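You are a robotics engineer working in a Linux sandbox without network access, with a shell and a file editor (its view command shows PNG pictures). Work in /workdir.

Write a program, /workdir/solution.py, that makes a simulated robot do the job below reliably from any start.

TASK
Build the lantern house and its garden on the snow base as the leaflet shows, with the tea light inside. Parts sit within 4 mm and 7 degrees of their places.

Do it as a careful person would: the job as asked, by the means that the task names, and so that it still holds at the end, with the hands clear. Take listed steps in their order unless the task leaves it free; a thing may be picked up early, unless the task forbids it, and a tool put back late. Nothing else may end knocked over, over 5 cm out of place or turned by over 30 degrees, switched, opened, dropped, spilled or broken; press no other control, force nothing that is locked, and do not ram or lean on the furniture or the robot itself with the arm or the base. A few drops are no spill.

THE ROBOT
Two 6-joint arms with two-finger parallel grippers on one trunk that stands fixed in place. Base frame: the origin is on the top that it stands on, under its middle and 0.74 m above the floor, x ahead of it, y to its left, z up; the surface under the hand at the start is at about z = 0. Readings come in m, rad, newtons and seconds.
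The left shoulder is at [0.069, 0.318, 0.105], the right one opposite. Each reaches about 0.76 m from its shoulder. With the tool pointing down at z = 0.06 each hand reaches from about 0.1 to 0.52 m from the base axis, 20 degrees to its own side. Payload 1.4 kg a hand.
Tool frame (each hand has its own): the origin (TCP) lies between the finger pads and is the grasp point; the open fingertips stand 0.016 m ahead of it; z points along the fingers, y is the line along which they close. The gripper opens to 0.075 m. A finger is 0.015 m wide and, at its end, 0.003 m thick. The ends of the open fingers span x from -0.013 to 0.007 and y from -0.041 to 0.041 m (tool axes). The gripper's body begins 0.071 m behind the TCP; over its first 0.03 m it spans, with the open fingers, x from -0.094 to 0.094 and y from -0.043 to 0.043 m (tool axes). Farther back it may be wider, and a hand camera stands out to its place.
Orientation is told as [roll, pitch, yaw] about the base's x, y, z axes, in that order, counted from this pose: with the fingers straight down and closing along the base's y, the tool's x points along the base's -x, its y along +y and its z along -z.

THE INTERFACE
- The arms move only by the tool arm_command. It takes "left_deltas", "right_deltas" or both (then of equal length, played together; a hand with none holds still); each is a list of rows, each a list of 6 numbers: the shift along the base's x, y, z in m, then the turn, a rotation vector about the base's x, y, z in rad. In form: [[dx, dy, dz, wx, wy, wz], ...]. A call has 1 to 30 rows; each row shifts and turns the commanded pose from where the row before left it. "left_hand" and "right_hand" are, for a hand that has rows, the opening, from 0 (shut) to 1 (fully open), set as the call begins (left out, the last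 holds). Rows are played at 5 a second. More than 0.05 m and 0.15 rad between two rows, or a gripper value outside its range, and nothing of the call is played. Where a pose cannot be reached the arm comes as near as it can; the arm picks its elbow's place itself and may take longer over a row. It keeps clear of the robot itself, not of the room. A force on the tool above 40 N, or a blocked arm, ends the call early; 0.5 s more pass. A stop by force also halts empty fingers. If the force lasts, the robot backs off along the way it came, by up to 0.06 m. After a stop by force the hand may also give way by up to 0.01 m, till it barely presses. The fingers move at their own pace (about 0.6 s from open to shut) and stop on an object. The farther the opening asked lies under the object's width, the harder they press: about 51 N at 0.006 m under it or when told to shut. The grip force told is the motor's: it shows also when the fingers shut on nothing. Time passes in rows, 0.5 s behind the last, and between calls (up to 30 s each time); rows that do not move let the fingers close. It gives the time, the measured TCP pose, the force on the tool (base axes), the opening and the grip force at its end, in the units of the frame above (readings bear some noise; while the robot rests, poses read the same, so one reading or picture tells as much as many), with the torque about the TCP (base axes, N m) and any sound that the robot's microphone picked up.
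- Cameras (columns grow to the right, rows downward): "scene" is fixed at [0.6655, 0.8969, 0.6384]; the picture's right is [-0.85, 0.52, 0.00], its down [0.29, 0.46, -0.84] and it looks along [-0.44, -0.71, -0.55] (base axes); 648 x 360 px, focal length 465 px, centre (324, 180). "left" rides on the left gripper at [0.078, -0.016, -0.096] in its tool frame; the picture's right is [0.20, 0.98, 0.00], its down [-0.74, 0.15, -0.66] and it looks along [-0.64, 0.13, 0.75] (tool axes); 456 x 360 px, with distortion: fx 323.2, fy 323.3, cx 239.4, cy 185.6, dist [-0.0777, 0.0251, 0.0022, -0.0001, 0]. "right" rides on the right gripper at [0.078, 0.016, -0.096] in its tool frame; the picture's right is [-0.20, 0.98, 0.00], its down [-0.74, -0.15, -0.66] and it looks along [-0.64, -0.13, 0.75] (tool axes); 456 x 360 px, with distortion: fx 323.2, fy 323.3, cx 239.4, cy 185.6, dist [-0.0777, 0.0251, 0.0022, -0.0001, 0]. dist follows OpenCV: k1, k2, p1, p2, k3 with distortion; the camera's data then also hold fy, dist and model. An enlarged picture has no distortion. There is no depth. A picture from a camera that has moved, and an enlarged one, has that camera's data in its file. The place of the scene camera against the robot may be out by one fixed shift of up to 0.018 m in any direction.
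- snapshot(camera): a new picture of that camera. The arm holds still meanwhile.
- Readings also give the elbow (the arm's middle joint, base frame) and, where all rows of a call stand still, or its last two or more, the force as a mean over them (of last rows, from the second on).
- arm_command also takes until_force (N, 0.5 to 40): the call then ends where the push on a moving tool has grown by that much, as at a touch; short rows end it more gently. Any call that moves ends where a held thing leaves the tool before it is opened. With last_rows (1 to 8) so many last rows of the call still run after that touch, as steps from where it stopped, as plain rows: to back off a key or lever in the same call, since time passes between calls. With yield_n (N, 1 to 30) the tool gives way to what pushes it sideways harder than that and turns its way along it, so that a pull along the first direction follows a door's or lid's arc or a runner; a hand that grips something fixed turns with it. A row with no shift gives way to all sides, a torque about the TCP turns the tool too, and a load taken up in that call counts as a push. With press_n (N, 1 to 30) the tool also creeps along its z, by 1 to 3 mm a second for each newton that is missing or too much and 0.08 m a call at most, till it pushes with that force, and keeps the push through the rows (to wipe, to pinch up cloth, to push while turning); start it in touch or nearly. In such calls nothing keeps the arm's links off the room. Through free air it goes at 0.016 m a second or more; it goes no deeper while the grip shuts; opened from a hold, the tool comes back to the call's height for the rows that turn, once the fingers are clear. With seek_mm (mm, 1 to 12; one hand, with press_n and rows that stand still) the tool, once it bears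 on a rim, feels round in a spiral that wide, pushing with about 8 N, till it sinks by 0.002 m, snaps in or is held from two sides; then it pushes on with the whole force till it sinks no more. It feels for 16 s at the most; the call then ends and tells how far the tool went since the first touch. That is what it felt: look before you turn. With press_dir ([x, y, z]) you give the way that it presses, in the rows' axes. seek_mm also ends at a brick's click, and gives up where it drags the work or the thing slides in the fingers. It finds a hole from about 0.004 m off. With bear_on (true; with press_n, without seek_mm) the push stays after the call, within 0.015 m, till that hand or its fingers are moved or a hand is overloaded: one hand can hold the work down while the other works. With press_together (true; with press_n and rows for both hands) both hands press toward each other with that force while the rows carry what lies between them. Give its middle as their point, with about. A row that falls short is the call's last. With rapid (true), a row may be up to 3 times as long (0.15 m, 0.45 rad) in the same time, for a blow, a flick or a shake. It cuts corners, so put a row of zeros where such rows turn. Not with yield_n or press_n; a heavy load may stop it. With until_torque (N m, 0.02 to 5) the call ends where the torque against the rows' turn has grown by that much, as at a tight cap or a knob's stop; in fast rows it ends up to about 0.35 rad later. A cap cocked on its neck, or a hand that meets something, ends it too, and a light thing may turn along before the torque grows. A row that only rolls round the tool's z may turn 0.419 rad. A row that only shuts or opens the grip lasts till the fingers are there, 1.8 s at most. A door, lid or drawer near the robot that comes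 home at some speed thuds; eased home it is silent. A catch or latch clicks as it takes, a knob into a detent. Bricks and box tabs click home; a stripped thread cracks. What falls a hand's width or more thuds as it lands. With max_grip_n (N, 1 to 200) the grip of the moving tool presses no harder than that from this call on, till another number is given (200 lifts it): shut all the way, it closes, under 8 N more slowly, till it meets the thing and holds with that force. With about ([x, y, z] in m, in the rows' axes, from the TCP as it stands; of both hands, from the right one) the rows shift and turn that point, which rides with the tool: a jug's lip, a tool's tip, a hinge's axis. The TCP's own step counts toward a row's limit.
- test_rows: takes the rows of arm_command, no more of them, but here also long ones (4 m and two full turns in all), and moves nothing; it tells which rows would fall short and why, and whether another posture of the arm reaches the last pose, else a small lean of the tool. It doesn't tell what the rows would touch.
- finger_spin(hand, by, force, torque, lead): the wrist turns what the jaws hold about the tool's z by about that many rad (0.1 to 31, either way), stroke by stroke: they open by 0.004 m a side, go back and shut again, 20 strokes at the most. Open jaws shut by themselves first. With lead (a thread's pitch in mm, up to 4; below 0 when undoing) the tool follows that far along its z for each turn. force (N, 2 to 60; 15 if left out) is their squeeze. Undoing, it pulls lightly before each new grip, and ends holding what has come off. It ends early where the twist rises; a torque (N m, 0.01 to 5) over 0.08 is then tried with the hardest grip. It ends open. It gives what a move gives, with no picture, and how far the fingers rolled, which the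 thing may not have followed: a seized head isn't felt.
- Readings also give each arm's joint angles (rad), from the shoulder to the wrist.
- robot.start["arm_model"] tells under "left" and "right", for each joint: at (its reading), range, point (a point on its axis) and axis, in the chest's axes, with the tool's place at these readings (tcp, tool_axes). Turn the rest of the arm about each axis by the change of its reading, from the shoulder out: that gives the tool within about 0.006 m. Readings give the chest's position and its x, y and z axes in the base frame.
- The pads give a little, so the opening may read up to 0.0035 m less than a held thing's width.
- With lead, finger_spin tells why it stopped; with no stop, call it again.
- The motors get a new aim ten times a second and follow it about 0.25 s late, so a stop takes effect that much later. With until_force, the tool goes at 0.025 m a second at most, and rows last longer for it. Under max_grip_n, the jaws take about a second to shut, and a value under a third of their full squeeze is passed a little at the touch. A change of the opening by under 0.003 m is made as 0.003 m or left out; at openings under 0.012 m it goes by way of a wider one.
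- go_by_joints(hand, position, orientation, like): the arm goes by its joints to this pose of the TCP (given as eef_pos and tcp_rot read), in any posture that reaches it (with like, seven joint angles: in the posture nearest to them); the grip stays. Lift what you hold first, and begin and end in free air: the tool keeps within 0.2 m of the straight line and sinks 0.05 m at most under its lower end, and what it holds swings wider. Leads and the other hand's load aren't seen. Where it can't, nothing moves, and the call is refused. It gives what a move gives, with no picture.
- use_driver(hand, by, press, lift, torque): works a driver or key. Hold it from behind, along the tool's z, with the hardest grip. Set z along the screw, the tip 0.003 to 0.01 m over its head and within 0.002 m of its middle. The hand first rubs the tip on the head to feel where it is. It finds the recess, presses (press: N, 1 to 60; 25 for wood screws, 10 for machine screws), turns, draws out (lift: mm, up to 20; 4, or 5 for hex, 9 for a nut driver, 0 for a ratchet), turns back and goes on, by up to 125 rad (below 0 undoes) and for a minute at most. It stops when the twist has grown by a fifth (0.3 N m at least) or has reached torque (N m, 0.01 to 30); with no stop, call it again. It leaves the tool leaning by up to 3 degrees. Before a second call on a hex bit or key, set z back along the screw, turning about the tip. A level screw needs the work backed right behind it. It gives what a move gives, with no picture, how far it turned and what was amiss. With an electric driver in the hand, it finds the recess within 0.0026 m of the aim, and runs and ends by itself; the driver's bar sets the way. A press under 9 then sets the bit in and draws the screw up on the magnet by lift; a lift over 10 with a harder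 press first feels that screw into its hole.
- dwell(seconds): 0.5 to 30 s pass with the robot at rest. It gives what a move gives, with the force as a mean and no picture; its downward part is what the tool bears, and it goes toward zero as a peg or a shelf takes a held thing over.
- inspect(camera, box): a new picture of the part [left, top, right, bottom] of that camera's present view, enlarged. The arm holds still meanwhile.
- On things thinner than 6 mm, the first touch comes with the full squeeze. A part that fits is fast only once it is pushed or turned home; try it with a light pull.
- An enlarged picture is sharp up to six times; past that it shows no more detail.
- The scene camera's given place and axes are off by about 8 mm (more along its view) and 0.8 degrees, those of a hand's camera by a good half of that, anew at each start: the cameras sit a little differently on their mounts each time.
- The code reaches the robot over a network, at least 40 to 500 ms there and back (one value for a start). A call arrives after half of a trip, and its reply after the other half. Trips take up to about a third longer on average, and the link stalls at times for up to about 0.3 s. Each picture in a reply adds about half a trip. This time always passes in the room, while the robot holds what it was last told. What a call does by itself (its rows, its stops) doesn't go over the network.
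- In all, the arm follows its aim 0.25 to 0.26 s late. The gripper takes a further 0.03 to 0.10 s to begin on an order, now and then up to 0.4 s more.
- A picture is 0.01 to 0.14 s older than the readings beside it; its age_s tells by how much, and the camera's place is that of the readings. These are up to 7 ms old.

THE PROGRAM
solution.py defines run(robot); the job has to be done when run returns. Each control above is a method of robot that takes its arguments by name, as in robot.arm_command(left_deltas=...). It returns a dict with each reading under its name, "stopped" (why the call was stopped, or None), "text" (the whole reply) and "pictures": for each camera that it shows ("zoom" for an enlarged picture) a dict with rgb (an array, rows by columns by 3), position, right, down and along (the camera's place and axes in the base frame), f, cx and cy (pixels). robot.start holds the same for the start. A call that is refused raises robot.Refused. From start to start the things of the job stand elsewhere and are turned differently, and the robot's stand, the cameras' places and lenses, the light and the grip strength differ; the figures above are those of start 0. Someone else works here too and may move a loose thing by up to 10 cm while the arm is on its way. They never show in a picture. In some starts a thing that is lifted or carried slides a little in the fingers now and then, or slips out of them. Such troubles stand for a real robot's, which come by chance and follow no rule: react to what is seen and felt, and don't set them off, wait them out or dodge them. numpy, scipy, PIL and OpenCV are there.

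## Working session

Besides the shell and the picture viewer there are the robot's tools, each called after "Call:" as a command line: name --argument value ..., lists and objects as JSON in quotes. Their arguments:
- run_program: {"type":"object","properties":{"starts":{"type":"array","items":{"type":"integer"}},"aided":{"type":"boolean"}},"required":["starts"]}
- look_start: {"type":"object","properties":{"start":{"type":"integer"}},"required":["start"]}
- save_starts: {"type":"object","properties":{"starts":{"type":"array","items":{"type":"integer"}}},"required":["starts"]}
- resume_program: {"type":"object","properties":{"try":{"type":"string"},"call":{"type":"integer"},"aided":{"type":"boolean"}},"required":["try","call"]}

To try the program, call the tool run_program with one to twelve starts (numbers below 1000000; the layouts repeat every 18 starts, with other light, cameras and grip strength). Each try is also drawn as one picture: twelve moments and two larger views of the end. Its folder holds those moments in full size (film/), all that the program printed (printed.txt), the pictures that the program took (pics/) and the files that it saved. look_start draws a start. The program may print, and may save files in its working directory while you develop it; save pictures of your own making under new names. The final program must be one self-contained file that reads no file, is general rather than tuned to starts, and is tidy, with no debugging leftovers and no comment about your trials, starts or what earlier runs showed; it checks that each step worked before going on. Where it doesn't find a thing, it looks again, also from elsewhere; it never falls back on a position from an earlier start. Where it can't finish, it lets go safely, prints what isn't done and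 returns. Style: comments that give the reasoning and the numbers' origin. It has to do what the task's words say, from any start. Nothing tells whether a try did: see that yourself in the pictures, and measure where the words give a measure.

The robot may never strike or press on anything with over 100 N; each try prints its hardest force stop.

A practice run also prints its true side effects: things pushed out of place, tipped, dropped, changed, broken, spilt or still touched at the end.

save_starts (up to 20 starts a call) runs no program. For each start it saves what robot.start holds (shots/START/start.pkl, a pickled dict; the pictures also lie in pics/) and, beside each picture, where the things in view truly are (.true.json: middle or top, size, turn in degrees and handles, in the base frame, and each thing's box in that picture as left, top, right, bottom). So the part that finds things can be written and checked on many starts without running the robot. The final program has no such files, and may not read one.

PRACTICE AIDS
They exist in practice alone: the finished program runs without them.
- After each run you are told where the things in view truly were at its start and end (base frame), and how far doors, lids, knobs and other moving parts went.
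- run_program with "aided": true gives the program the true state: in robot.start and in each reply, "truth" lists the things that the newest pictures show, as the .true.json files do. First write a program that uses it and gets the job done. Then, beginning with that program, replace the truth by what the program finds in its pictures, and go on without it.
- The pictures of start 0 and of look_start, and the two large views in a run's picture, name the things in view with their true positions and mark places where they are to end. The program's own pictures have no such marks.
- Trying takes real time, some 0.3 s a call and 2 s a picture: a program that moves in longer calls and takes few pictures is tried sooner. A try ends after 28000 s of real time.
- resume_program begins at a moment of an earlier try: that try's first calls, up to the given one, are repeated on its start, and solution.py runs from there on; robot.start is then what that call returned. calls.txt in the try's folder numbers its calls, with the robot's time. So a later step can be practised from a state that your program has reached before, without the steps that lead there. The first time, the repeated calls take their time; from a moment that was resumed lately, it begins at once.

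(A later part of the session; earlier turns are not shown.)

```bash
cd /workdir; cat src/d_kit.py src/d_tool.py src/i_grasp.py
```

```text
# ---------------------------------------------------------------- the kit
# Sizes are in mm, measured by fitting each shape to close pictures of the part; the places are the leaflet's.
# A part's origin is the middle of its foot. The base's x runs to the right and its y away from the garden path.

BASE_TOP, TAB, PEG_DEPTH = 20, 9.5, 10
WELL, WELL_RADIUS, WELL_DEPTH = (-5, 15), 19.7, 7
SLOTS = {"left wall": (-47.5, 15, 90), "right wall": (37.5, 15, 90), "red gable": (-5, -27, 0),
         "white gable": (-5, 57, 0), "fence": (-78, -66, 0)}
HOLES = {"star": (-98, -18), "small tree": (95, 50), "tall tree": (-98, 45), "snowman": (92, -40)}
RACK_SLOTS = {"white gable": 105, "red gable": 50, "right wall": -5, "left wall": -60, "fence": -115}
BLOCK_TOP = 16
STAR_HOLE = (35, 0)


def spot(x, y, z, yaw=0):
    return standing(x * MM, y * MM, z * MM, yaw * DEG)


def cut(x, y, length, width, top, paint):
    """The rim of a rectangular opening in a top face."""
    return Mark([(u, v, top) for u, v in rectangle(x - length / 2, x + length / 2, y - width / 2, y + width / 2)[::-1]], EZ, paint)


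def bore(x, y, radius, top, paint):
    return Mark([(u, v, top) for u, v in arc(radius, x, y, 360, 20, 18)], EZ, paint)


def ball(radius, z):
    return turned(arc(radius, 0, z, -80, 80, 17))


def peg(top):
    return turned([(3, 0), (4, 1), (4, top)], WOOD)


def plate(right_half, paint, *windows):
    """A plate on its tab. Heights count from the shoulder; the windows are printed on both faces."""
    pieces = [Solid(mirrored([(x, z + TAB) for x, z in right_half]), 5, paint),
              Solid(mirrored([(23.7, 0), (24.9, 1.2), (24.9, TAB + 1)]), 4.6, BIRCH)]
    for x0, x1, z0, z1 in windows:
        for s in (1, -1):
            pieces.append(Mark([(s * x, -s * 2.5, z + TAB) for x, z in rectangle(x0, x1, z0, z1)[::-1]], -s * EY, paint))
    return pieces


def base_body():
    slots = [cut(x, y, *((5.4, 50.4) if yaw else (50.4, 5.4)), BASE_TOP, WHITE) for x, y, yaw in SLOTS.values()]
    holes = [bore(x, y, 4.25, BASE_TOP, WHITE) for x, y in HOLES.values()]
    path = cut(-5, -57.5, 28, 51, BASE_TOP, WHITE)
    slab = Solid(rectangle(-130, 130, 2.5, BASE_TOP), 170)  # it stands on low feet
    return Body(slab, bore(*WELL, WELL_RADIUS, BASE_TOP, WHITE), path, *slots, *holes)


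def fence_body():
    pickets = [p for x in (30, 15, 0) for p in ((x + 4, 8), (x + 4, 30.5), (x, 35), (x - 4, 30.5), (x - 4, 8))]
    return Body(*plate([(36, 0), (36, 8)] + pickets[:-2], WOOD), Solid(rectangle(-36, 36, 18.5 + TAB, 24.3 + TAB), 4, WOOD))


def roof_body():
    """The ridge runs along x."""
    slopes = Solid([(0, 57.6), (57.5, 0), (60, 2.6), (0, 62.6), (-60, 2.6), (-57.5, 0)], 110, SLATE, spot(0, 0, 0, 90))
    return Body(slopes, Solid(rectangle(-55, 55, 59, 79), 18), bore(0, 0, 4.3, 79, WHITE))


def star_body():
    points = [arc((18, 7.9)[k % 2], 0, 95, 90 + 36 * k, 0, 1)[0] for k in range(10)]
    return Body(peg(89), Solid(points, 9, GOLD))


def snowman_body():
    """He looks along -y."""
    nose = turned([(2.2, 12), (0.3, 22)], ORANGE, spot(0, 0, 54.1) @ turn(0, np.pi / 2))
    return Body(peg(11), ball(18, 27.8), ball(13, 54.1), rod(11.4, 42.6, 45.7, BLUE),
                turned([(3, 66), (3, 74.5), (1.5, 76)], WOOD), nose)


# Points of the snowman's nose, eyes and buttons, and their paints.
FACE = np.array([(0, -y, 54.1) for y in range(14, 20)]
                + [(4.7, -12, 58.5), (-4.7, -12, 58.5), (0, -16.7, 20), (0, -18.6, 27), (0, -17.6, 33.8)]) * MM
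FACE_PAINTS = np.array([ORANGE] * 6 + [BLACK] * 5)


def leaflet_body():
    """The board leans back from y = -96 at its foot to y = 96 at its top."""
    return Body(Solid([(-96.5, 2), (-93, 0), (96.5, 263), (93, 265)], 420, WHITE, turn(2, np.pi / 2)))


class Seat:
    """A place for a part on a host (None for the table). A tab or peg sinks into it by `depth`; with none, the part is
    only laid there. It comes down off the place by `aside` (the host's axes), clear of its neighbours."""

    def __init__(self, host, on_host, depth=0, aside=(0, 0, 0)):
        self.host, self.on_host, self.depth, self.own_aside = host, on_host, depth * MM, np.array(aside) * MM

    @property
    def pose(self):
        return self.on_host if self.host is None else self.host.pose @ self.on_host

    @property
    def aside(self):
        return self.pose[:3, :3] @ self.own_aside


class Thing:
    """Something on the table. Its pose is kept against its `host`: the thing or the arm that bears it, if any."""

    def __init__(self, name, body, turns=1, rests=(0,), grips=(), guises=None):
        self.name, self.body, self.grips = name, body, grips
        self.squeeze = 15 if name == "tea light" else 40  # newtons; its shell is thin plastic, and all else is wood
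        self.printed = name == "leaflet" or name in SLOTS
        self.turns, self.guises = (turn(2, np.arange(n) * 2 * np.pi / n) for n in (turns, guises or turns))
        self.has_face = len(self.turns) < len(self.guises)
        self.rests = np.array([shift(z=-apply(T, body.edges[:, 0])[:, 2].min(initial=0)) @ T for T in turn(0, np.array(rests) * DEG)])
        self.host, self.on_host, self.lost = None, None, False
        self.rest = self.rests[0]                        # how it lay on the table when it was last taken from there
        self.home, self.spares, self.target = None, [], None   # its seat in the leaflet, others that fit it, the next one

    @property
    def pose(self):
        return self.on_host if self.host is None else self.host.pose @ self.on_host

    @pose.setter
    def pose(self, T):
        self.on_host = T if self.host is None else inv(self.host.pose) @ T

    @property
    def root(self):
        return self.host.root if isinstance(self.host, Thing) else self

    @property
    def placed(self):
        """Whether it has a pose at all, be it only the one where it was last seen."""
        return self.root.on_host is not None

    @property
    def found(self):
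        return self.placed and not self.root.lost

    @property
    def at_home(self):
        return self.host is self.home.host and norm(self.miss(self.home)[:3]) < 0.01

    def put(self, host, T):
        self.host, self.lost = host, False
        self.pose = T

    def level(self):
        """Lay a board flat on the table again, after looks that have placed it against one arm's posture."""
        self.pose = standing(*place_of(self.pose)[:2], 0, yaw_of(self.pose))

    def lose(self):
        self.put(None, self.pose)
        self.lost = True

    def miss(self, seat):
        """The step from the thing's place on the seat to where its middle is, for the best of its like turns."""
        middle = shift(z=self.body.middle[2])
        steps = step_between(np.eye(4), inv(seat.pose @ self.turns @ middle) @ self.pose @ middle)
        return steps[norm(steps[:, 3:]).argmin()] * [1, 1, 1, 1, 1, len(self.turns) < ROUND]


ROUND = 24                                               # a round part is tried at so many turns about its axis


def grip(z, width, price=0.0, x=0, tips=8, turn_by=0):
    """The fingers close on a point (x, z) of the part, along its y unless turned, and reach `tips` beyond it."""
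    return spot(x, 0, z, turn_by), width * MM, tips * MM, price


def kit():
    """The things by name, the parts in the leaflet's order.

    turns: in how many turns about its axis a part is the same. guises: in how many its outline alone is.
    rests: the tilts (degrees) at which it can rest.
    """
    gable = [(45, 0), (45, 65), (0, 110)]
    wall = Body(*plate([(39, 0), (39, 62.5)], RED, (4.9, 31.4, 20.5, 48.8), (-31.4, -4.9, 20.5, 48.8)))
    tea_light = Body(turned([(18, 0), (19, 1), (19, 18.3), (18, 20)]), turned([(2.8, 20), (4.5, 26), (3.2, 32), (0.5, 38)], AMBER))
    small_tree = [(16.5, 20), (16.5, 23), (9.9, 38.3), (13.1, 38.3), (5.9, 55.4), (8.5, 55.4), (1.1, 75)]
    tall_tree = [(22, 20), (22, 25), (13.3, 50), (17.5, 50), (7.85, 78), (11.3, 78), (1, 110)]
    wall_grips = [grip(52, 5)]
    gable_grips = [grip(95, 5), grip(78, 5, 0.2), grip(62, 5, 0.5, 25)]
    things = [
        Thing("base", base_body(), guises=2),
        Thing("leaflet", leaflet_body()),
        Thing("rack", Body(block(110, 270, BLOCK_TOP, BEECH), *(cut(0, y, 50.4, 5.4, BLOCK_TOP, BEECH) for y in RACK_SLOTS.values()))),
        Thing("garden block", Body(block(115, 210, BLOCK_TOP, BEECH))),
        Thing("tea light", tea_light, ROUND, (0, 90), [grip(16, 38, tips=5)]),
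        Thing("left wall", wall, 2, (0, 90), wall_grips),
        Thing("right wall", wall, 2, (0, 90), wall_grips),
        Thing("red gable", Body(*plate(gable, RED, (-15.2, 15.2, 0.5, 47.5), (-13.2, 13.2, 55.7, 84))), 2, (0, 90), gable_grips),
        Thing("white gable", Body(*plate(gable, WHITE, (-15.2, 15.2, 33.7, 66))), 2, (0, 90), gable_grips),
        Thing("roof", roof_body(), 2, (0, 135), [grip(72, 18)]),
        Thing("chimney", Body(peg(11.5), rod(8.5, 11.5, 39, ORANGE), rod(10.4, 39, 42.5)), ROUND, (0, 86, 180), [grip(40.5, 20.8)]),
        # A tree is held by its widest rim. Higher up, the fingertips may wedge on the cone below and press it down.
        # One that lies in a tight corner can be fetched out by its peg.
        Thing("tall tree", Body(peg(20), turned(tall_tree, DARK_GREEN)), ROUND, (0, 100),
              [grip(23, 44, tips=5), grip(50, 35, 5, tips=4), grip(9, 8, 2, tips=6)]),
        Thing("small tree", Body(peg(20), turned(small_tree, LIGHT_GREEN)), ROUND, (0, 102),
              [grip(22, 33, tips=5), grip(38.5, 26.2, 6, tips=3), grip(9, 8, 2, tips=6)]),
        Thing("star", star_body(), 2, (0, 90), [grip(95, 9), grip(60, 8, 1), grip(60, 8, 1.5, turn_by=90)]),
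        Thing("snowman", snowman_body(), 1, (0, 102), [grip(27.8, 36, tips=7), grip(54.1, 26, 1.5, tips=5)], guises=ROUND),
        Thing("fence", fence_body(), 2, (0, 90), [grip(32, 5), grip(32, 5, 0.5, 15), grip(32, 5, 1, 28)]),
        Thing("hat", Body(turned([(13.5, 0), (13.5, 3), (9.5, 3), (9.5, 18)], BLACK)), ROUND, (0, 105, 180), [grip(14, 19, tips=7)]),
    ]
    things = {thing.name: thing for thing in things}
    base, holes = things["base"], []
    for name, (x, y, yaw) in SLOTS.items():
        thing, outward = things[name], {"red gable": -8, "white gable": 8}.get(name, 0)
        thing.home = Seat(base, spot(x, y, BASE_TOP - TAB, yaw), TAB, (0, outward, 0))
        thing.host, thing.on_host = things["rack"], spot(0, RACK_SLOTS[name], BLOCK_TOP - TAB)
        thing.spares = [Seat(thing.host, spot(0, y, BLOCK_TOP - TAB), TAB) for y in RACK_SLOTS.values()]
    for name, (x, y) in HOLES.items():
        things[name].home = Seat(base, spot(x, y, BASE_TOP - PEG_DEPTH), PEG_DEPTH)
        holes.append(things[name].home)
    for name in (*HOLES, "chimney"):
        things[name].spares = [Seat(base, hole.on_host, PEG_DEPTH) for hole in holes]
    # The gripper is just as wide as the way past the star, so the fence goes in leaning away by half its slot's play.
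    things["fence"].home.on_host = things["fence"].home.on_host @ turn(0, 2.5 * DEG)
    things["tea light"].home = Seat(base, spot(*WELL, BASE_TOP - WELL_DEPTH), WELL_DEPTH)
    things["roof"].home = Seat(base, spot(*WELL, 73, 90))
    things["chimney"].home = Seat(things["roof"], spot(0, 0, 67.5), 11.5)
    things["hat"].home = Seat(things["snowman"], spot(0, 0, 67), 9)
    things["star"].host, things["star"].on_host = things["garden block"], spot(*STAR_HOLE, BLOCK_TOP - PEG_DEPTH)
    return things


# ---------------------------------------------------------------- the gripper and the links
# A finger (mm, tool frame), measured in side views of the gripper. One edge runs straight along x = 6; the columns
# give z, the x of the slanted edge and the thickness.

FINGER = np.array([(16, -5.3, 2.6), (0, -19.5, 5.4), (-9.6, -29, 7.2), (-30, -49, 14.8), (-40, -60, 20),
                   (-58, -93, 28), (-70, -93, 30)]) * MM
FINGER_EDGE = 6 * MM
FINGERTIP = np.array([-1.5, 0, 16]) * MM                 # the middle of the pads, drawn out to the tips' level


def finger_balls():
    """Balls (x, y, z, radius) that fill the finger at +y when it is shut."""
    balls = []
    for z in np.array([14.5, 9, 2, -6, -15, -25, -36, -48, -60]) * MM:
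        radius = np.interp(-z, -FINGER[:, 0], FINGER[:, 2]) / 2
        far = np.interp(radius / 2 - z, -FINGER[:, 0], FINGER[:, 1])
        count = int(np.ceil((FINGER_EDGE - far - 2 * radius) / max(0.006, 1.3 * radius))) + 1
        balls += [(x, radius, z, radius) for x in np.linspace(far + radius, FINGER_EDGE - radius, count)]
    return np.array(balls)


FINGER_BALLS = finger_balls()
# The fingers' carriages reach across the gap between them, from 62 mm behind the TCP on.
PALM_BALLS = np.array([(x, y, -0.074, 0.012) for x in np.linspace(-0.083, -0.007, 6) for y in np.linspace(-0.033, 0.033, 5)]
                      + [(0.004, y, -0.067, 0.007) for y in np.linspace(-0.024, 0.024, 9)]
                      + [(-0.044, 0, z, 0.032) for z in (-0.112, -0.14, -0.17)] + [(-0.083, 0, -0.1, 0.018)])
LINK_BALLS = (np.array([(0, 0, z, 0.045) for z in np.linspace(0.05, UPPER_ARM, 5)]),
              np.array([(x, 0, 0.06, 0.045) for x in np.linspace(0.03, FOREARM[0], 6)]),
              np.array([(0, 0, 0.035, 0.04), (0.045, 0, 0, 0.04), (0.045, 0, 0.035, 0.035)]))
LINK_COUNT = sum(map(len, LINK_BALLS))


def tool_balls(hand, gap):
    """Balls that fill the gripper with its fingers `gap` apart, and the camera on its stalk."""
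    finger = FINGER_BALLS + [0, gap / 2, 0, 0]
    stalk = np.linspace([-0.01, 0, -0.12, 0.008], [0.065, -0.014 * SIDE[hand], -0.11, 0.008], 7)
    camera = [(0.084, -0.018 * SIDE[hand], -0.108, 0.019)]
    return np.vstack([finger, finger * [1, -1, 1, 1], PALM_BALLS, stalk, camera])


def finger_lines(gap):
    """The edges of both fingers that the hand's own camera sees against the table."""
    z, far, thickness = FINGER[:4].T
    outer = np.stack([0 * z + FINGER_EDGE, gap / 2 + thickness, z], 1)[::-1]
    inner = np.stack([far, 0 * z + gap / 2, z], 1)
    tip = [(FINGER_EDGE, gap / 2, z[0])]
    marks = []
    for s in (1, -1):
        marks.append(Mark((np.vstack([outer, tip]) * [1, s, 1] / MM)[::s], EX, BLACK, closed=False))
        marks.append(Mark((np.vstack([tip, inner]) * [1, s, 1] / MM)[::s], -s * EY, BLACK, closed=False))
    return Body(*marks)


def gripper_lumps(gap):
    """Corners of convex lumps that together cover what the camera sees of its own gripper."""
    rings = [[(x, gap / 2 + y, z) for x in (FINGER_EDGE, far) for y in (0, thickness)] for z, far, thickness in FINGER]
    lumps = [np.array(a + b) * [1, s, 1] for a, b in zip(rings, rings[1:]) for s in (1, -1)]
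    return lumps + [np.stack(combinations([-0.094, 0.006], [-0.046, 0.046], [-0.062, -0.08]), 1)]


# ---------------------------------------------------------------- how to hold a part

LEANS = np.arange(-110, 111, 5) * DEG                    # about the closing line; below 0 the camera sinks
SPARE = 0.012                                            # the fingers open this much wider than the part
BACK = 0.05                                              # the hand comes in, and leaves, along the fingers from this far
LIFT, HOVER = 0.013, 0.028                               # over its seat, a part is clear of it; and it is carried


def shortfall(value, least, enough):
    """A price that is nil from `enough` on, 1 at `least` and endless below."""
    return np.where(value < least, np.inf, np.clip((enough - value) / (enough - least), 0, 1) ** 2)


def eased(arm, tools, most):
    """These poses, leant outward by up to `most` where the wrist would otherwise be near its stop."""
    axis = np.cross(unit((place_of(tools) - arm_foot(arm.hand)) * LEVEL), EZ)
    options = np.stack([stepped(tools, np.concatenate([0 * axis, share * most * axis], -1)) for share in (0, 0.3, 0.6, 1)])
    best = np.minimum(arm.reach(options)[1], 0.15).argmax(0)
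    return np.take_along_axis(options, np.array(best)[None, ..., None, None], 0)[0]


def backed(arm, tools, share=1.0):
    return eased(arm, tools @ shift(z=-share * BACK), share * 0.25)


def raised(arm, tools, aside=np.zeros(3)):
    return eased(arm, pose(p=aside + HOVER * EZ) @ tools, 0.1)


class Holds:
    """The ways in which an arm can hold a thing: tool poses in the thing's frame, by grip and lean, and by turn."""

    def __init__(self, arm, thing, obstacles):
        self.arm, self.thing, self.obstacles, self.known = arm, thing, obstacles, {}
        frames, self.widths, tips, price = (np.repeat(x, len(LEANS), 0) for x in zip(*thing.grips))
        leans = np.tile(LEANS, len(thing.grips))
        self.tools = thing.guises @ (frames @ turn(1, leans) @ FINGERS_DOWN @ pose(p=tips[:, None] * EZ - FINGERTIP))[:, None]
        self.prices = np.zeros(self.tools.shape[:2])
        for k, width in enumerate(self.widths):
            balls = tool_balls(arm.hand, width + 2 * MM)
            free = clearance(apply(self.tools[k], balls[:, :3]), balls[:, 3], [(thing.body, np.eye(4), 0)])
            foot = place_of(inv(self.tools[k, 0] @ arm.mount))
            self.prices[k] = price[k] + shortfall(free, 0.3 * MM, 0.6 * MM) + (np.arctan2(norm(foot[:2]), foot[2]) / 0.5) ** 2

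    def prices_at(self, T, aside=np.zeros(3)):
        return station_prices(self.arm, self.thing, T, T @ self.tools, self.widths, self.prices, self.obstacles, aside)

    def leaving(self, seat):
        """The price of leaving the thing on the seat with each hold, in the best of its turns."""
        if seat not in self.known:
            prices = self.prices_at(seat.pose, seat.aside)
            self.known[seat] = np.min([np.roll(prices, k, 1) + price for k, price in enumerate(turning_prices(self.thing, seat))], 0)
        return self.known[seat]


def station_prices(arm, thing, T, tools, widths, prices, obstacles, aside):
    """Add to these prices what it costs to take the thing from pose T with each tool pose, or to leave it there."""
    reach = norm((place_of(tools) - arm_foot(arm.hand))[..., :2])
    prices = prices + (np.pi - tilt_of(tools)) ** 2 + (reach / 0.55) ** 4
    rooms, free = np.ones_like(prices), np.ones_like(prices)
    itself = [(thing.body, T, -4 * MM)]
    for way, more in ((lambda x: x, []), (lambda x: shift(z=LIFT) @ x, []), (lambda x: raised(arm, x, aside), []),
                      (lambda x: backed(arm, x, 0.5), itself), (lambda x: backed(arm, x), itself)):
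        for width in np.unique(widths):
            k = np.nonzero(np.isfinite(prices) & (rooms > 0.04) & (free > 2 * MM) & (widths == width)[:, None])
            if len(k[0]):
                q, room = arm.reach(way(tools[k]))
                rooms[k] = np.minimum(rooms[k], room)
                free[k] = np.minimum(free[k], np.column_stack(gaps(arm, q, obstacles + more, width + SPARE)).min(1))
    return prices + 3 * shortfall(rooms, 0.04, 0.3) + 4 * shortfall(free, 2 * MM, 0.01)


def turning_prices(thing, seat):
    """What it costs to leave a thing on the seat in each of its guises: one that looks the wrong way is taken once more."""
    angle = np.abs(yaw_of(thing.guises))
    return np.where(angle > 1e-3, 8 + 3 * angle, 0) * (thing.has_face and seat is thing.home)
```

```bash
cd /workdir; cat src/f_arm.py src/g_plan.py
```

```text
# ---------------------------------------------------------------- an arm as it truly stands
# The motors read each joint a few degrees off, shoulder and elbow sag with reach, and the camera sits a little off
# its mount. These fourteen errors are fitted to pictures of the fingers and of the base.

USUAL_ERRORS = np.r_[np.zeros(6), 0.04, 0.03, np.zeros(6)]
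ERROR_SPREAD = np.r_[[2.2 * DEG] * 6, 0.015, 0.015, [4 * MM] * 3, [0.4 * DEG] * 3]
PLAY = np.r_[[0.6 * MM] * 3, [0.15 * DEG] * 3]           # what such a fit leaves unexplained at the camera


def camera_pose(data):
    return pose(rot(rotvec(np.stack([data["right"], data["down"], data["along"]], 1))), data["position"])


def joint_errors(errors, q):
    """True joint angles less their readings."""
    elbow, wrist = (x[..., None] for x in hand_reach(q))
    return errors[:6] + (elbow + wrist) * errors[6] * np.eye(6)[1] + wrist * errors[7] * np.eye(6)[2]


class Sighting:
    """Where a camera saw the base from joint readings q or, without q, its own fingers."""

    def __init__(self, arm, picture, fit, q=None):
        self.arm, self.q, self.seen = arm, q, inv(picture.pose) @ fit.pose
        play = np.diag(PLAY ** 2) * (0.01 if q is None else 1)
        spread = np.linalg.inv(fit.information + np.diag(ERROR_SPREAD[8:] ** -2) / 100) + play
        self.weight = np.linalg.inv(np.linalg.cholesky(spread))

    def miss(self, errors, base):
        mount = self.arm.nominal_mount @ stepped(np.eye(4), errors[8:])
        tool = base if self.q is None else forward(self.arm.hand, self.q + joint_errors(errors, self.q))
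        return self.weight @ step_between(np.eye(4), inv(tool @ mount) @ base @ inv(self.seen))


def calibrate(arms, sightings, base):
    """Fit the arms' errors to the sightings. Gives the pose of the base, which lies flat on the table."""
    def misses(x):
        errors = {arm: USUAL_ERRORS + ERROR_SPREAD * e for arm, e in zip(arms, x[3:].reshape(len(arms), -1))}
        T = standing(x[0] / 100, x[1] / 100, 0, x[2] / 30)
        each = [s.miss(errors[s.arm], T) for s in sightings]
        return np.concatenate([x[3:]] + [miss / (1 + miss @ miss / 40) ** 0.25 for miss in each])

    first = np.r_[100 * base[:2, 3], 30 * yaw_of(base), *[(arm.errors - USUAL_ERRORS) / ERROR_SPREAD for arm in arms]]
    x = least_squares(misses, first, xtol=1e-4, ftol=1e-4).x
    for arm, e in zip(arms, x[3:].reshape(len(arms), -1)):
        arm.errors = USUAL_ERRORS + ERROR_SPREAD * e
    return standing(x[0] / 100, x[1] / 100, 0, x[2] / 30)


def rocking(poses, point, angles):
    """The tool pose(s), rocked about one point of the tool by these angles (mrad) in ever other directions.

    Friction holds each joint up to 6 mrad short of its command. Rocking keeps all of them moving, and as it dies away
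    it leaves them about in the middle of that band."""
    phases = 2.4 * np.arange(len(angles))
    turns = np.array(angles)[:, None] / 1000 * np.stack([np.cos(phases), np.sin(phases), 0.6 * np.cos(1.3 * phases)], 1)
    return stepped(poses @ pose(p=point), np.c_[0 * turns, turns]) @ pose(p=-point)


class Trouble(Exception):
    """A step did not work out."""


class Arm:
    """One arm. Poses and joint angles are the true ones, as far as they are known, unless they are called readings."""

    def __init__(self, robot, hand):
        self.robot, self.hand = robot, hand
        self.errors, self.doubt = USUAL_ERRORS, 0.025     # doubt: how far the hand may be from where it is thought
        self.load, self.load_width = None, 0
        self.refused = []                                 # postures that the robot found too near its own body
        self.read(robot.start)
        self.command, self.trim = self.reading, np.zeros(6)
        self.lens = Lens(robot.start["pictures"][hand])
        self.nominal_mount = inv(self.reading) @ camera_pose(robot.start["pictures"][hand])

    def read(self, reply):
        R = Rotation.from_euler("xyz", reply[self.hand + "_tcp_rot"]).as_matrix()
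        self.reading = pose(R, reply[self.hand + "_eef_pos"]) @ FINGERS_DOWN
        self.gap, self.force = reply[self.hand + "_finger_gap"], np.array(reply[self.hand + "_wrist_force"])

    def joints_at(self, reading):
        q = inverse(self.hand, reading)[0]
        return q + joint_errors(self.errors, q)

    def readings_of(self, q):
        return q - joint_errors(self.errors, q - joint_errors(self.errors, q))

    @property
    def q(self):
        return self.joints_at(self.reading)

    @property
    def pose(self):
        return forward(self.hand, self.q)

    @property
    def mount(self):
        return self.nominal_mount @ stepped(np.eye(4), self.errors[8:])

    def reach(self, T):
        """Joint angles for tool poses, and how far they stay from their ends, be it truly or as read."""
        q, room = inverse(self.hand, T)
        return q, np.minimum(room, joint_room(self.readings_of(q)))

    def send(self, commands, **options):
        """Play the commanded poses, which are readings. The robot takes rows to four decimals, so each row makes up for
        the rounding of the one before."""
        rows, passed = [], []
        for goal in commands:
            for command in line(self.command, goal, 0.045, 0.14):
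                rows.append(step_between(self.command, command).round(4).tolist())
                self.command = stepped(self.command, rows[-1])
                passed.append(command)
        for first in range(0, len(rows), 30):
            reply = self.robot.arm_command(**{self.hand + "_deltas": rows[first:first + 30]}, **options)
            self.read(reply)
            short = re.search(r"out of reach.*\(row (\d+): ([^;)]*)", reply["text"])
            if short and "body" in short[2]:
                self.refused.append(self.joints_at(passed[first + int(short[1]) - 1]))
            if reply["stopped"] or "out of reach" in reply["text"]:
                self.command = self.reading
                raise Trouble(f"the {self.hand} arm stopped: {reply['stopped'] or 'a pose was out of reach'}")

    def play(self, path, rest=1):
        """Go through the joint angles, one row for each, and stand still for `rest` rows."""
        self.trim = np.zeros(6)
        self.send(forward(self.hand, self.readings_of(np.array([*path] + [path[-1]] * rest))))

    def aim(self, T):
        """The reading(s) at which the tool has pose(s) T."""
        return forward(self.hand, self.readings_of(inverse(self.hand, T)[0]))

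    def follow(self, poses, stride=0.008):
        """Move the tool straight to the first of the poses, and on through the others, one row for each."""
        commands = stepped(self.aim(np.array(poses)), self.trim)
        self.send([*line(self.command, commands[0], stride, 5 * stride), *commands[1:]])

    def settle(self, T, point, within):
        """Ask again, allowing for what is missing, till this point of the tool is where it should be. Gives the miss.

        The hand sags by 3 mm at most; with twice that, something is in its way."""
        for _ in range(4):
            self.follow(rocking(T, point, (18, 15, 12, 9, 6, 3, 0, 0)))
            miss = norm(apply(T, point[None]) - apply(self.pose, point[None]))[0]
            if not within < miss < 6 * MM:
                break
            self.trim += 0.7 * step_between(self.reading, self.aim(T))
        return miss

    def downward(self, point):
        """How the command has to move, for each metre that it sinks, so that this point of the tool pushes straight down.

        The three big joints are equally stiff springs (80 N m a radian), and they give more readily one way than another."""
        levers = (apply(forward(self.hand, self.q + 1e-4 * np.eye(6)[:3]), point[None]) - apply(self.pose, point[None]))[:, 0]
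        give = levers[:, 2] @ levers
        return -give / give[2]

    def set_gap(self, gap, rows=2, **options):
        self.send([self.command] * rows, **{self.hand + "_hand": float(np.clip(gap / FULL_GAP, 0, 1))}, **options)

    def blind(self, gap, lens):
        """The pixels that the gripper covers."""
        return lens.cover([apply(inv(self.mount), lump) for lump in gripper_lumps(gap)], round(lens.focal[0] / 160))

    def look(self, middle=None, radius=None):
        """A picture. If what lies within a radius about a place would fill less than half of it, that part enlarged."""
        size, half = self.lens.size, np.inf
        if radius:
            seen = apply(inv(self.pose @ self.mount), middle[None])[0]
            half = max(self.lens.focal[1] * radius / seen[2], size[1] / 12)
        if half < size[1] / 3:
            centre = np.clip(self.lens.pixels(seen), half, size - half)
            box = np.r_[centre - half, centre + half].astype(int).tolist()
            shot = Shot(self, self.robot.inspect(camera=self.hand, box=box)["pictures"]["zoom"])
        else:
            shot = Shot(self, self.robot.snapshot(camera=self.hand)["pictures"][self.hand])
        self.reading = shot.reading
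        return shot

    def cargo(self):
        return self.load and (self.load.body, self.load.on_host)

    def holds(self, width):
        """The pads give by up to 3.5 mm."""
        return max(width - 5 * MM, 0.7 * MM) < self.gap < width + 3 * MM

    def balls(self, q, gap, load=None):
        """Centres and radii of the balls of the links, then the gripper, then a load: (body, pose in the tool)."""
        in_tool = tool_balls(self.hand, gap)
        if load:
            skin = load[0].skin[::len(load[0].skin) // 250 + 1, 0]
            in_tool = np.vstack([in_tool, np.insert(apply(load[1], skin), 3, 0, 1)])
        groups = LINK_BALLS + (in_tool,)
        centres = [apply(T, balls[:, :3]) for T, balls in zip(link_frames(self.hand, q), groups)]
        return np.concatenate(centres, -2), np.concatenate([balls[:, 3] for balls in groups])

    def lumps(self):
        centres, radii = self.balls(self.q, self.gap)
        cube = np.stack(combinations(*[[-0.8, 0.8]] * 3), 1)
        return list(centres[:LINK_COUNT, None] + radii[:LINK_COUNT, None, None] * cube)

    def as_obstacles(self, margin, q=None):
        centres, radii = self.balls(self.q if q is None else q, self.gap)
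        return [(Balls(centres[k], radii[k]), np.eye(4), margin) for k in (slice(LINK_COUNT), slice(LINK_COUNT, None))]


class Shot(Picture):
    """A picture from a hand's camera."""

    def __init__(self, arm, data):
        super().__init__(data, None)
        self.arm, self.gap = arm, arm.gap
        self.reading = camera_pose(data) @ inv(arm.nominal_mount)
        self.locate()

    def locate(self):
        self.q = self.arm.joints_at(self.reading)
        self.pose = forward(self.arm.hand, self.q) @ self.arm.mount
        self.blind = self.arm.blind(self.gap, self.lens)

    def sight_fingers(self):
        """The camera may sit up to 9 mm off, which is more than a finger's thickness, so the fit starts from many places."""
        fingers, tool = finger_lines(self.gap), forward(self.arm.hand, self.q)
        self.blind = 0 * self.blind
        starts = self.pose @ shift(*combinations(*[np.linspace(-7, 7, 5) * MM] * 2)) @ inv(self.pose) @ tool
        fits = [Fit(fingers, tool, [self], ERROR_SPREAD[8:], self.pose, (10, 8, 5, 3, 3), start=T) for T in starts]
        fit = max(fits, key=lambda fit: fit.count)
        return [Sighting(self.arm, self, fit)] if fit.support > 0.4 else []


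# ---------------------------------------------------------------- keeping clear

CEILING = 0.125                                          # no loose thing is taller, so a hand above it is safe from moved ones
TRAVEL_GAP = 0.02
JOINT_LEVER = np.array([0.35, 0.4, 0.3, 0.2, 0.18, 0.1])  # about how far the hand moves with a radian of each joint
# The foot, shoulder and upper arm are as big as test_rows shows the robot to take them.
FOOT = Body(block(70, 204, 57), rod(43, 0, 105))
SHOULDER_RADIUS, UPPER_ARM_RADIUS = 0.047, 0.038
MAST = Body(rod(50, 0, 90), rod(42, 0, 700, at=spot(0, 0, 60) @ turn(1, -0.29)))
WALL = Body(block(2400, 400, 1200))
STAND = Body(block(420, 190, 50))
# The cameras cannot look behind the robot, where walls and shelves may stand; the arms stay out of there.
UNSEEN = [(WALL, spot(-430, 0, 0, 90), 0)] + [(WALL, spot(x, s * y, 0), 0) for s in (1, -1) for x, y in ((-1250, 630), (0, 960))]


def foot_pose(hand):
    return pose(p=arm_foot(hand) * LEVEL)


def own_gaps(arm, q, centres, radii):
    """The least gap between the hand's balls and the arm's own foot, shoulder and upper arm."""
    hand, radii = centres[:, LINK_COUNT - 3:], radii[LINK_COUNT - 3:]
    upper = apply(inv(link_frames(arm.hand, q)[0]), hand)
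    from_axis = upper - np.clip(upper[..., 2:], 0, UPPER_ARM) * EZ
    apart = np.minimum(norm(upper) - SHOULDER_RADIUS, norm(from_axis) - UPPER_ARM_RADIUS) - radii
    return np.minimum(clearance(hand, radii, [(FOOT, foot_pose(arm.hand), 0)]), apart.min(1))


def gaps(arm, q, obstacles, gap, load=None):
    """For each posture, the gaps to each of the obstacles, the arm itself and the table, and its lowest height.

    The robot keeps clear of itself by its readings, and mostly lets the hand go 2 mm nearer than these shapes say."""
    centres, radii = arm.balls(q, gap, load)
    low = (centres[..., 2] - radii)[:, 2:].min(1)         # the first two balls belong to the shoulder
    own = own_gaps(arm, q, centres, radii)
    near = own < 0.035
    if near.any():
        readings = arm.readings_of(q[near])
        own[near] = np.minimum(own[near], own_gaps(arm, readings, *arm.balls(readings, gap)) + 2 * MM)
    refused = [norm((q - each) * JOINT_LEVER) - 0.02 for each in arm.refused]
    return np.column_stack([clearances(centres, radii, obstacles), own, low + 5 * MM, *refused]), low


def dense(corners, spacing=0.006):
    """Postures close together on the straight lines between these."""
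    lengths = np.r_[0, np.cumsum(norm(np.diff(corners, axis=0) * JOINT_LEVER))]
    at = np.linspace(0, lengths[-1], int(lengths[-1] / spacing) + 2)
    return np.stack([np.interp(at, lengths, joint) for joint in np.transpose(corners)], 1)


def paced(hand, path, strides=0.04):
    """Rows along a dense path that move the hand by `strides` at most, and less at its start and end."""
    T = forward(hand, path)
    steps = step_between(T[:-1], T[1:])
    lengths = np.maximum(norm(steps[:, :3]), 0.3 * norm(steps[:, 3:])) + 1e-9
    gone = np.cumsum(lengths)
    strides = np.minimum(strides, 0.008 + 0.5 * np.minimum(gone, gone[-1] - gone))
    rows = np.r_[0, np.cumsum(lengths / strides)]
    at = np.linspace(0, rows[-1], int(rows[-1]) + 2)[1:]
    return np.stack([np.interp(at, rows, joint) for joint in path.T], 1)


def lifted(arm, q, count):
    """Postures above this one. The wrist cannot point straight down high up, so they also lean outward and draw in."""
    T = forward(arm.hand, q)
    out = unit((place_of(T) - arm_foot(arm.hand)) * LEVEL)
    rise, lean, draw = RANDOM.uniform([0.015, -0.3, -0.3], [0.2, 1, 1], (count, 3)).T
    lean, draw = (np.maximum(x, 0)[:, None] * rise[:, None] for x in (lean, draw))
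    q, room = arm.reach(stepped(T, np.c_[rise[:, None] * EZ - draw * out, 5 * lean * np.cross(out, EZ)]))
    return q[room > 0.03]


def route(arm, start, goal, obstacles, gap, load=None):
    """Rows of joint angles from start to goal, or None.

    Away from both ends they keep a wide gap and stay high; where that finds no way, a smaller `share` of both will do."""
    ends = np.array([start, goal])
    end_poses, (end_gaps, end_lows) = forward(arm.hand, ends), gaps(arm, ends, obstacles, gap, load)
    end_gaps = np.minimum(end_gaps, np.maximum(end_gaps.min(1, keepdims=True), 4 * MM))[:, None]
    least_room = min(0.03, joint_room(ends).min() - 0.01)

    def leeway(q):
        """The gap at each posture, or -1 where it is too small or the hand too low."""
        apart = step_between(end_poses[:, None], forward(arm.hand, q))
        turned_by = 0.05 * norm(apart[..., 3:])
        gain = 0.1 * share * (norm(apart[..., :3]) + turned_by)[..., None]
        needed = (np.minimum(end_gaps, share * end_gaps) - 2 * MM + gain).min(0)
        floor = (end_lows[:, None] - 0.012 + share * (1.2 * norm(apart[..., :2]) + turned_by)).min(0)
        have, low = gaps(arm, q, obstacles, gap, load)
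        free = (have >= np.minimum(needed, TRAVEL_GAP)).all(1) & (low >= np.minimum(floor, CEILING)) & (joint_room(q) > least_room)
        return np.where(free, np.maximum(have.min(1), 0), -1)

    for spread, share in ((0.1, 0.85), (0.3, 0.7), (0.2, 0.55), (0.6, 0.55), (0.3, 0.4)):
        above = np.vstack([ends, lifted(arm, start, 50), lifted(arm, goal, 50)])
        a, b = RANDOM.choice(above, (2, 100))
        nodes = np.vstack([above[2:], a + RANDOM.random((100, 1)) * (b - a) + RANDOM.normal(0, spread, (100, 6))])
        nodes = np.vstack([ends, nodes[leeway(nodes) >= 0]])
        lengths, checked = cdist(nodes * JOINT_LEVER, nodes * JOINT_LEVER) + 0.01, np.zeros((len(nodes),) * 2, bool)
        for _ in range(120):
            following = dijkstra(lengths, indices=1, return_predecessors=True)[1]
            chain = [0]
            while following[chain[-1]] >= 0:
                chain.append(following[chain[-1]])
            if chain[-1] != 1:
                break
            for i, j in zip(chain, chain[1:]):
                blocked = [] if checked[i, j] else leeway(dense(nodes[[i, j]], 0.012)) < 0
                if any(blocked):
                    lengths[i, j] = lengths[j, i] = np.inf
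                    near = i if blocked.argmax() <= blocked[::-1].argmax() else j
                    lengths[near, ~checked[near]] *= 1.25     # other ways from beside an obstacle are likely to meet it too
                    lengths[:, near] = lengths[near]
                    break
                checked[i, j] = checked[j, i] = True
            else:
                path = dense(nodes[chain])
                return paced(arm.hand, path, np.clip(1.2 * leeway(path)[1:], 0.01, 0.04))


# ---------------------------------------------------------------- where to look from

def views(arm, points, obstacles, distances):
    """Free postures above the ceiling that look at some of the points, and which points each of them shows."""
    count = 60000
    azimuth, roll, tilt, distance, up, aside = RANDOM.uniform([0, 0, 0.1, distances[0], 0, -0.2],
                                                              [2 * np.pi, 2 * np.pi, 1.15, distances[1], 0.35, 0.2], (count, 6)).T
    cameras = (pose(p=RANDOM.choice(points, count)) @ turn(2, azimuth) @ turn(1, np.pi - tilt) @ turn(2, roll)
               @ shift(z=-distance) @ turn(0, -up) @ turn(1, aside))
    q, room = arm.reach(cameras @ inv(arm.mount))
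    q, cameras = q[room > 0.1][:800], cameras[room > 0.1][:800]
    have, low = gaps(arm, q, obstacles, arm.gap, arm.cargo())
    free = (have.min(1) > TRAVEL_GAP) & (low > CEILING + arm.doubt)
    q, seen = q[free], apply(inv(cameras[free]), points)
    margin = cv2.dilate(np.pad(arm.blind(arm.gap, arm.lens)[1:-1, 1:-1], 1, constant_values=1), np.ones((21, 21), np.uint8))
    return q, (sample(margin, arm.lens.pixels(seen), outside=1) < 0.01) & (norm(seen) < 1.5 * distances[1])


def viewpoints(arm, points, distances, obstacles, screens):
    """Such postures, which points each shows past the screens, and the lines from the points to the cameras."""
    q, shown = (x[:200] for x in views(arm, points, obstacles, distances))
    eyes = place_of(forward(arm.hand, q) @ arm.mount)
    covered = hidden(np.repeat(eyes, len(points), 0), np.tile(points, (len(eyes), 1)), [*screens, (MAST, np.eye(4), 0)])
    return q, shown & ~covered.reshape(shown.shape), eyes - points.mean(0)
```

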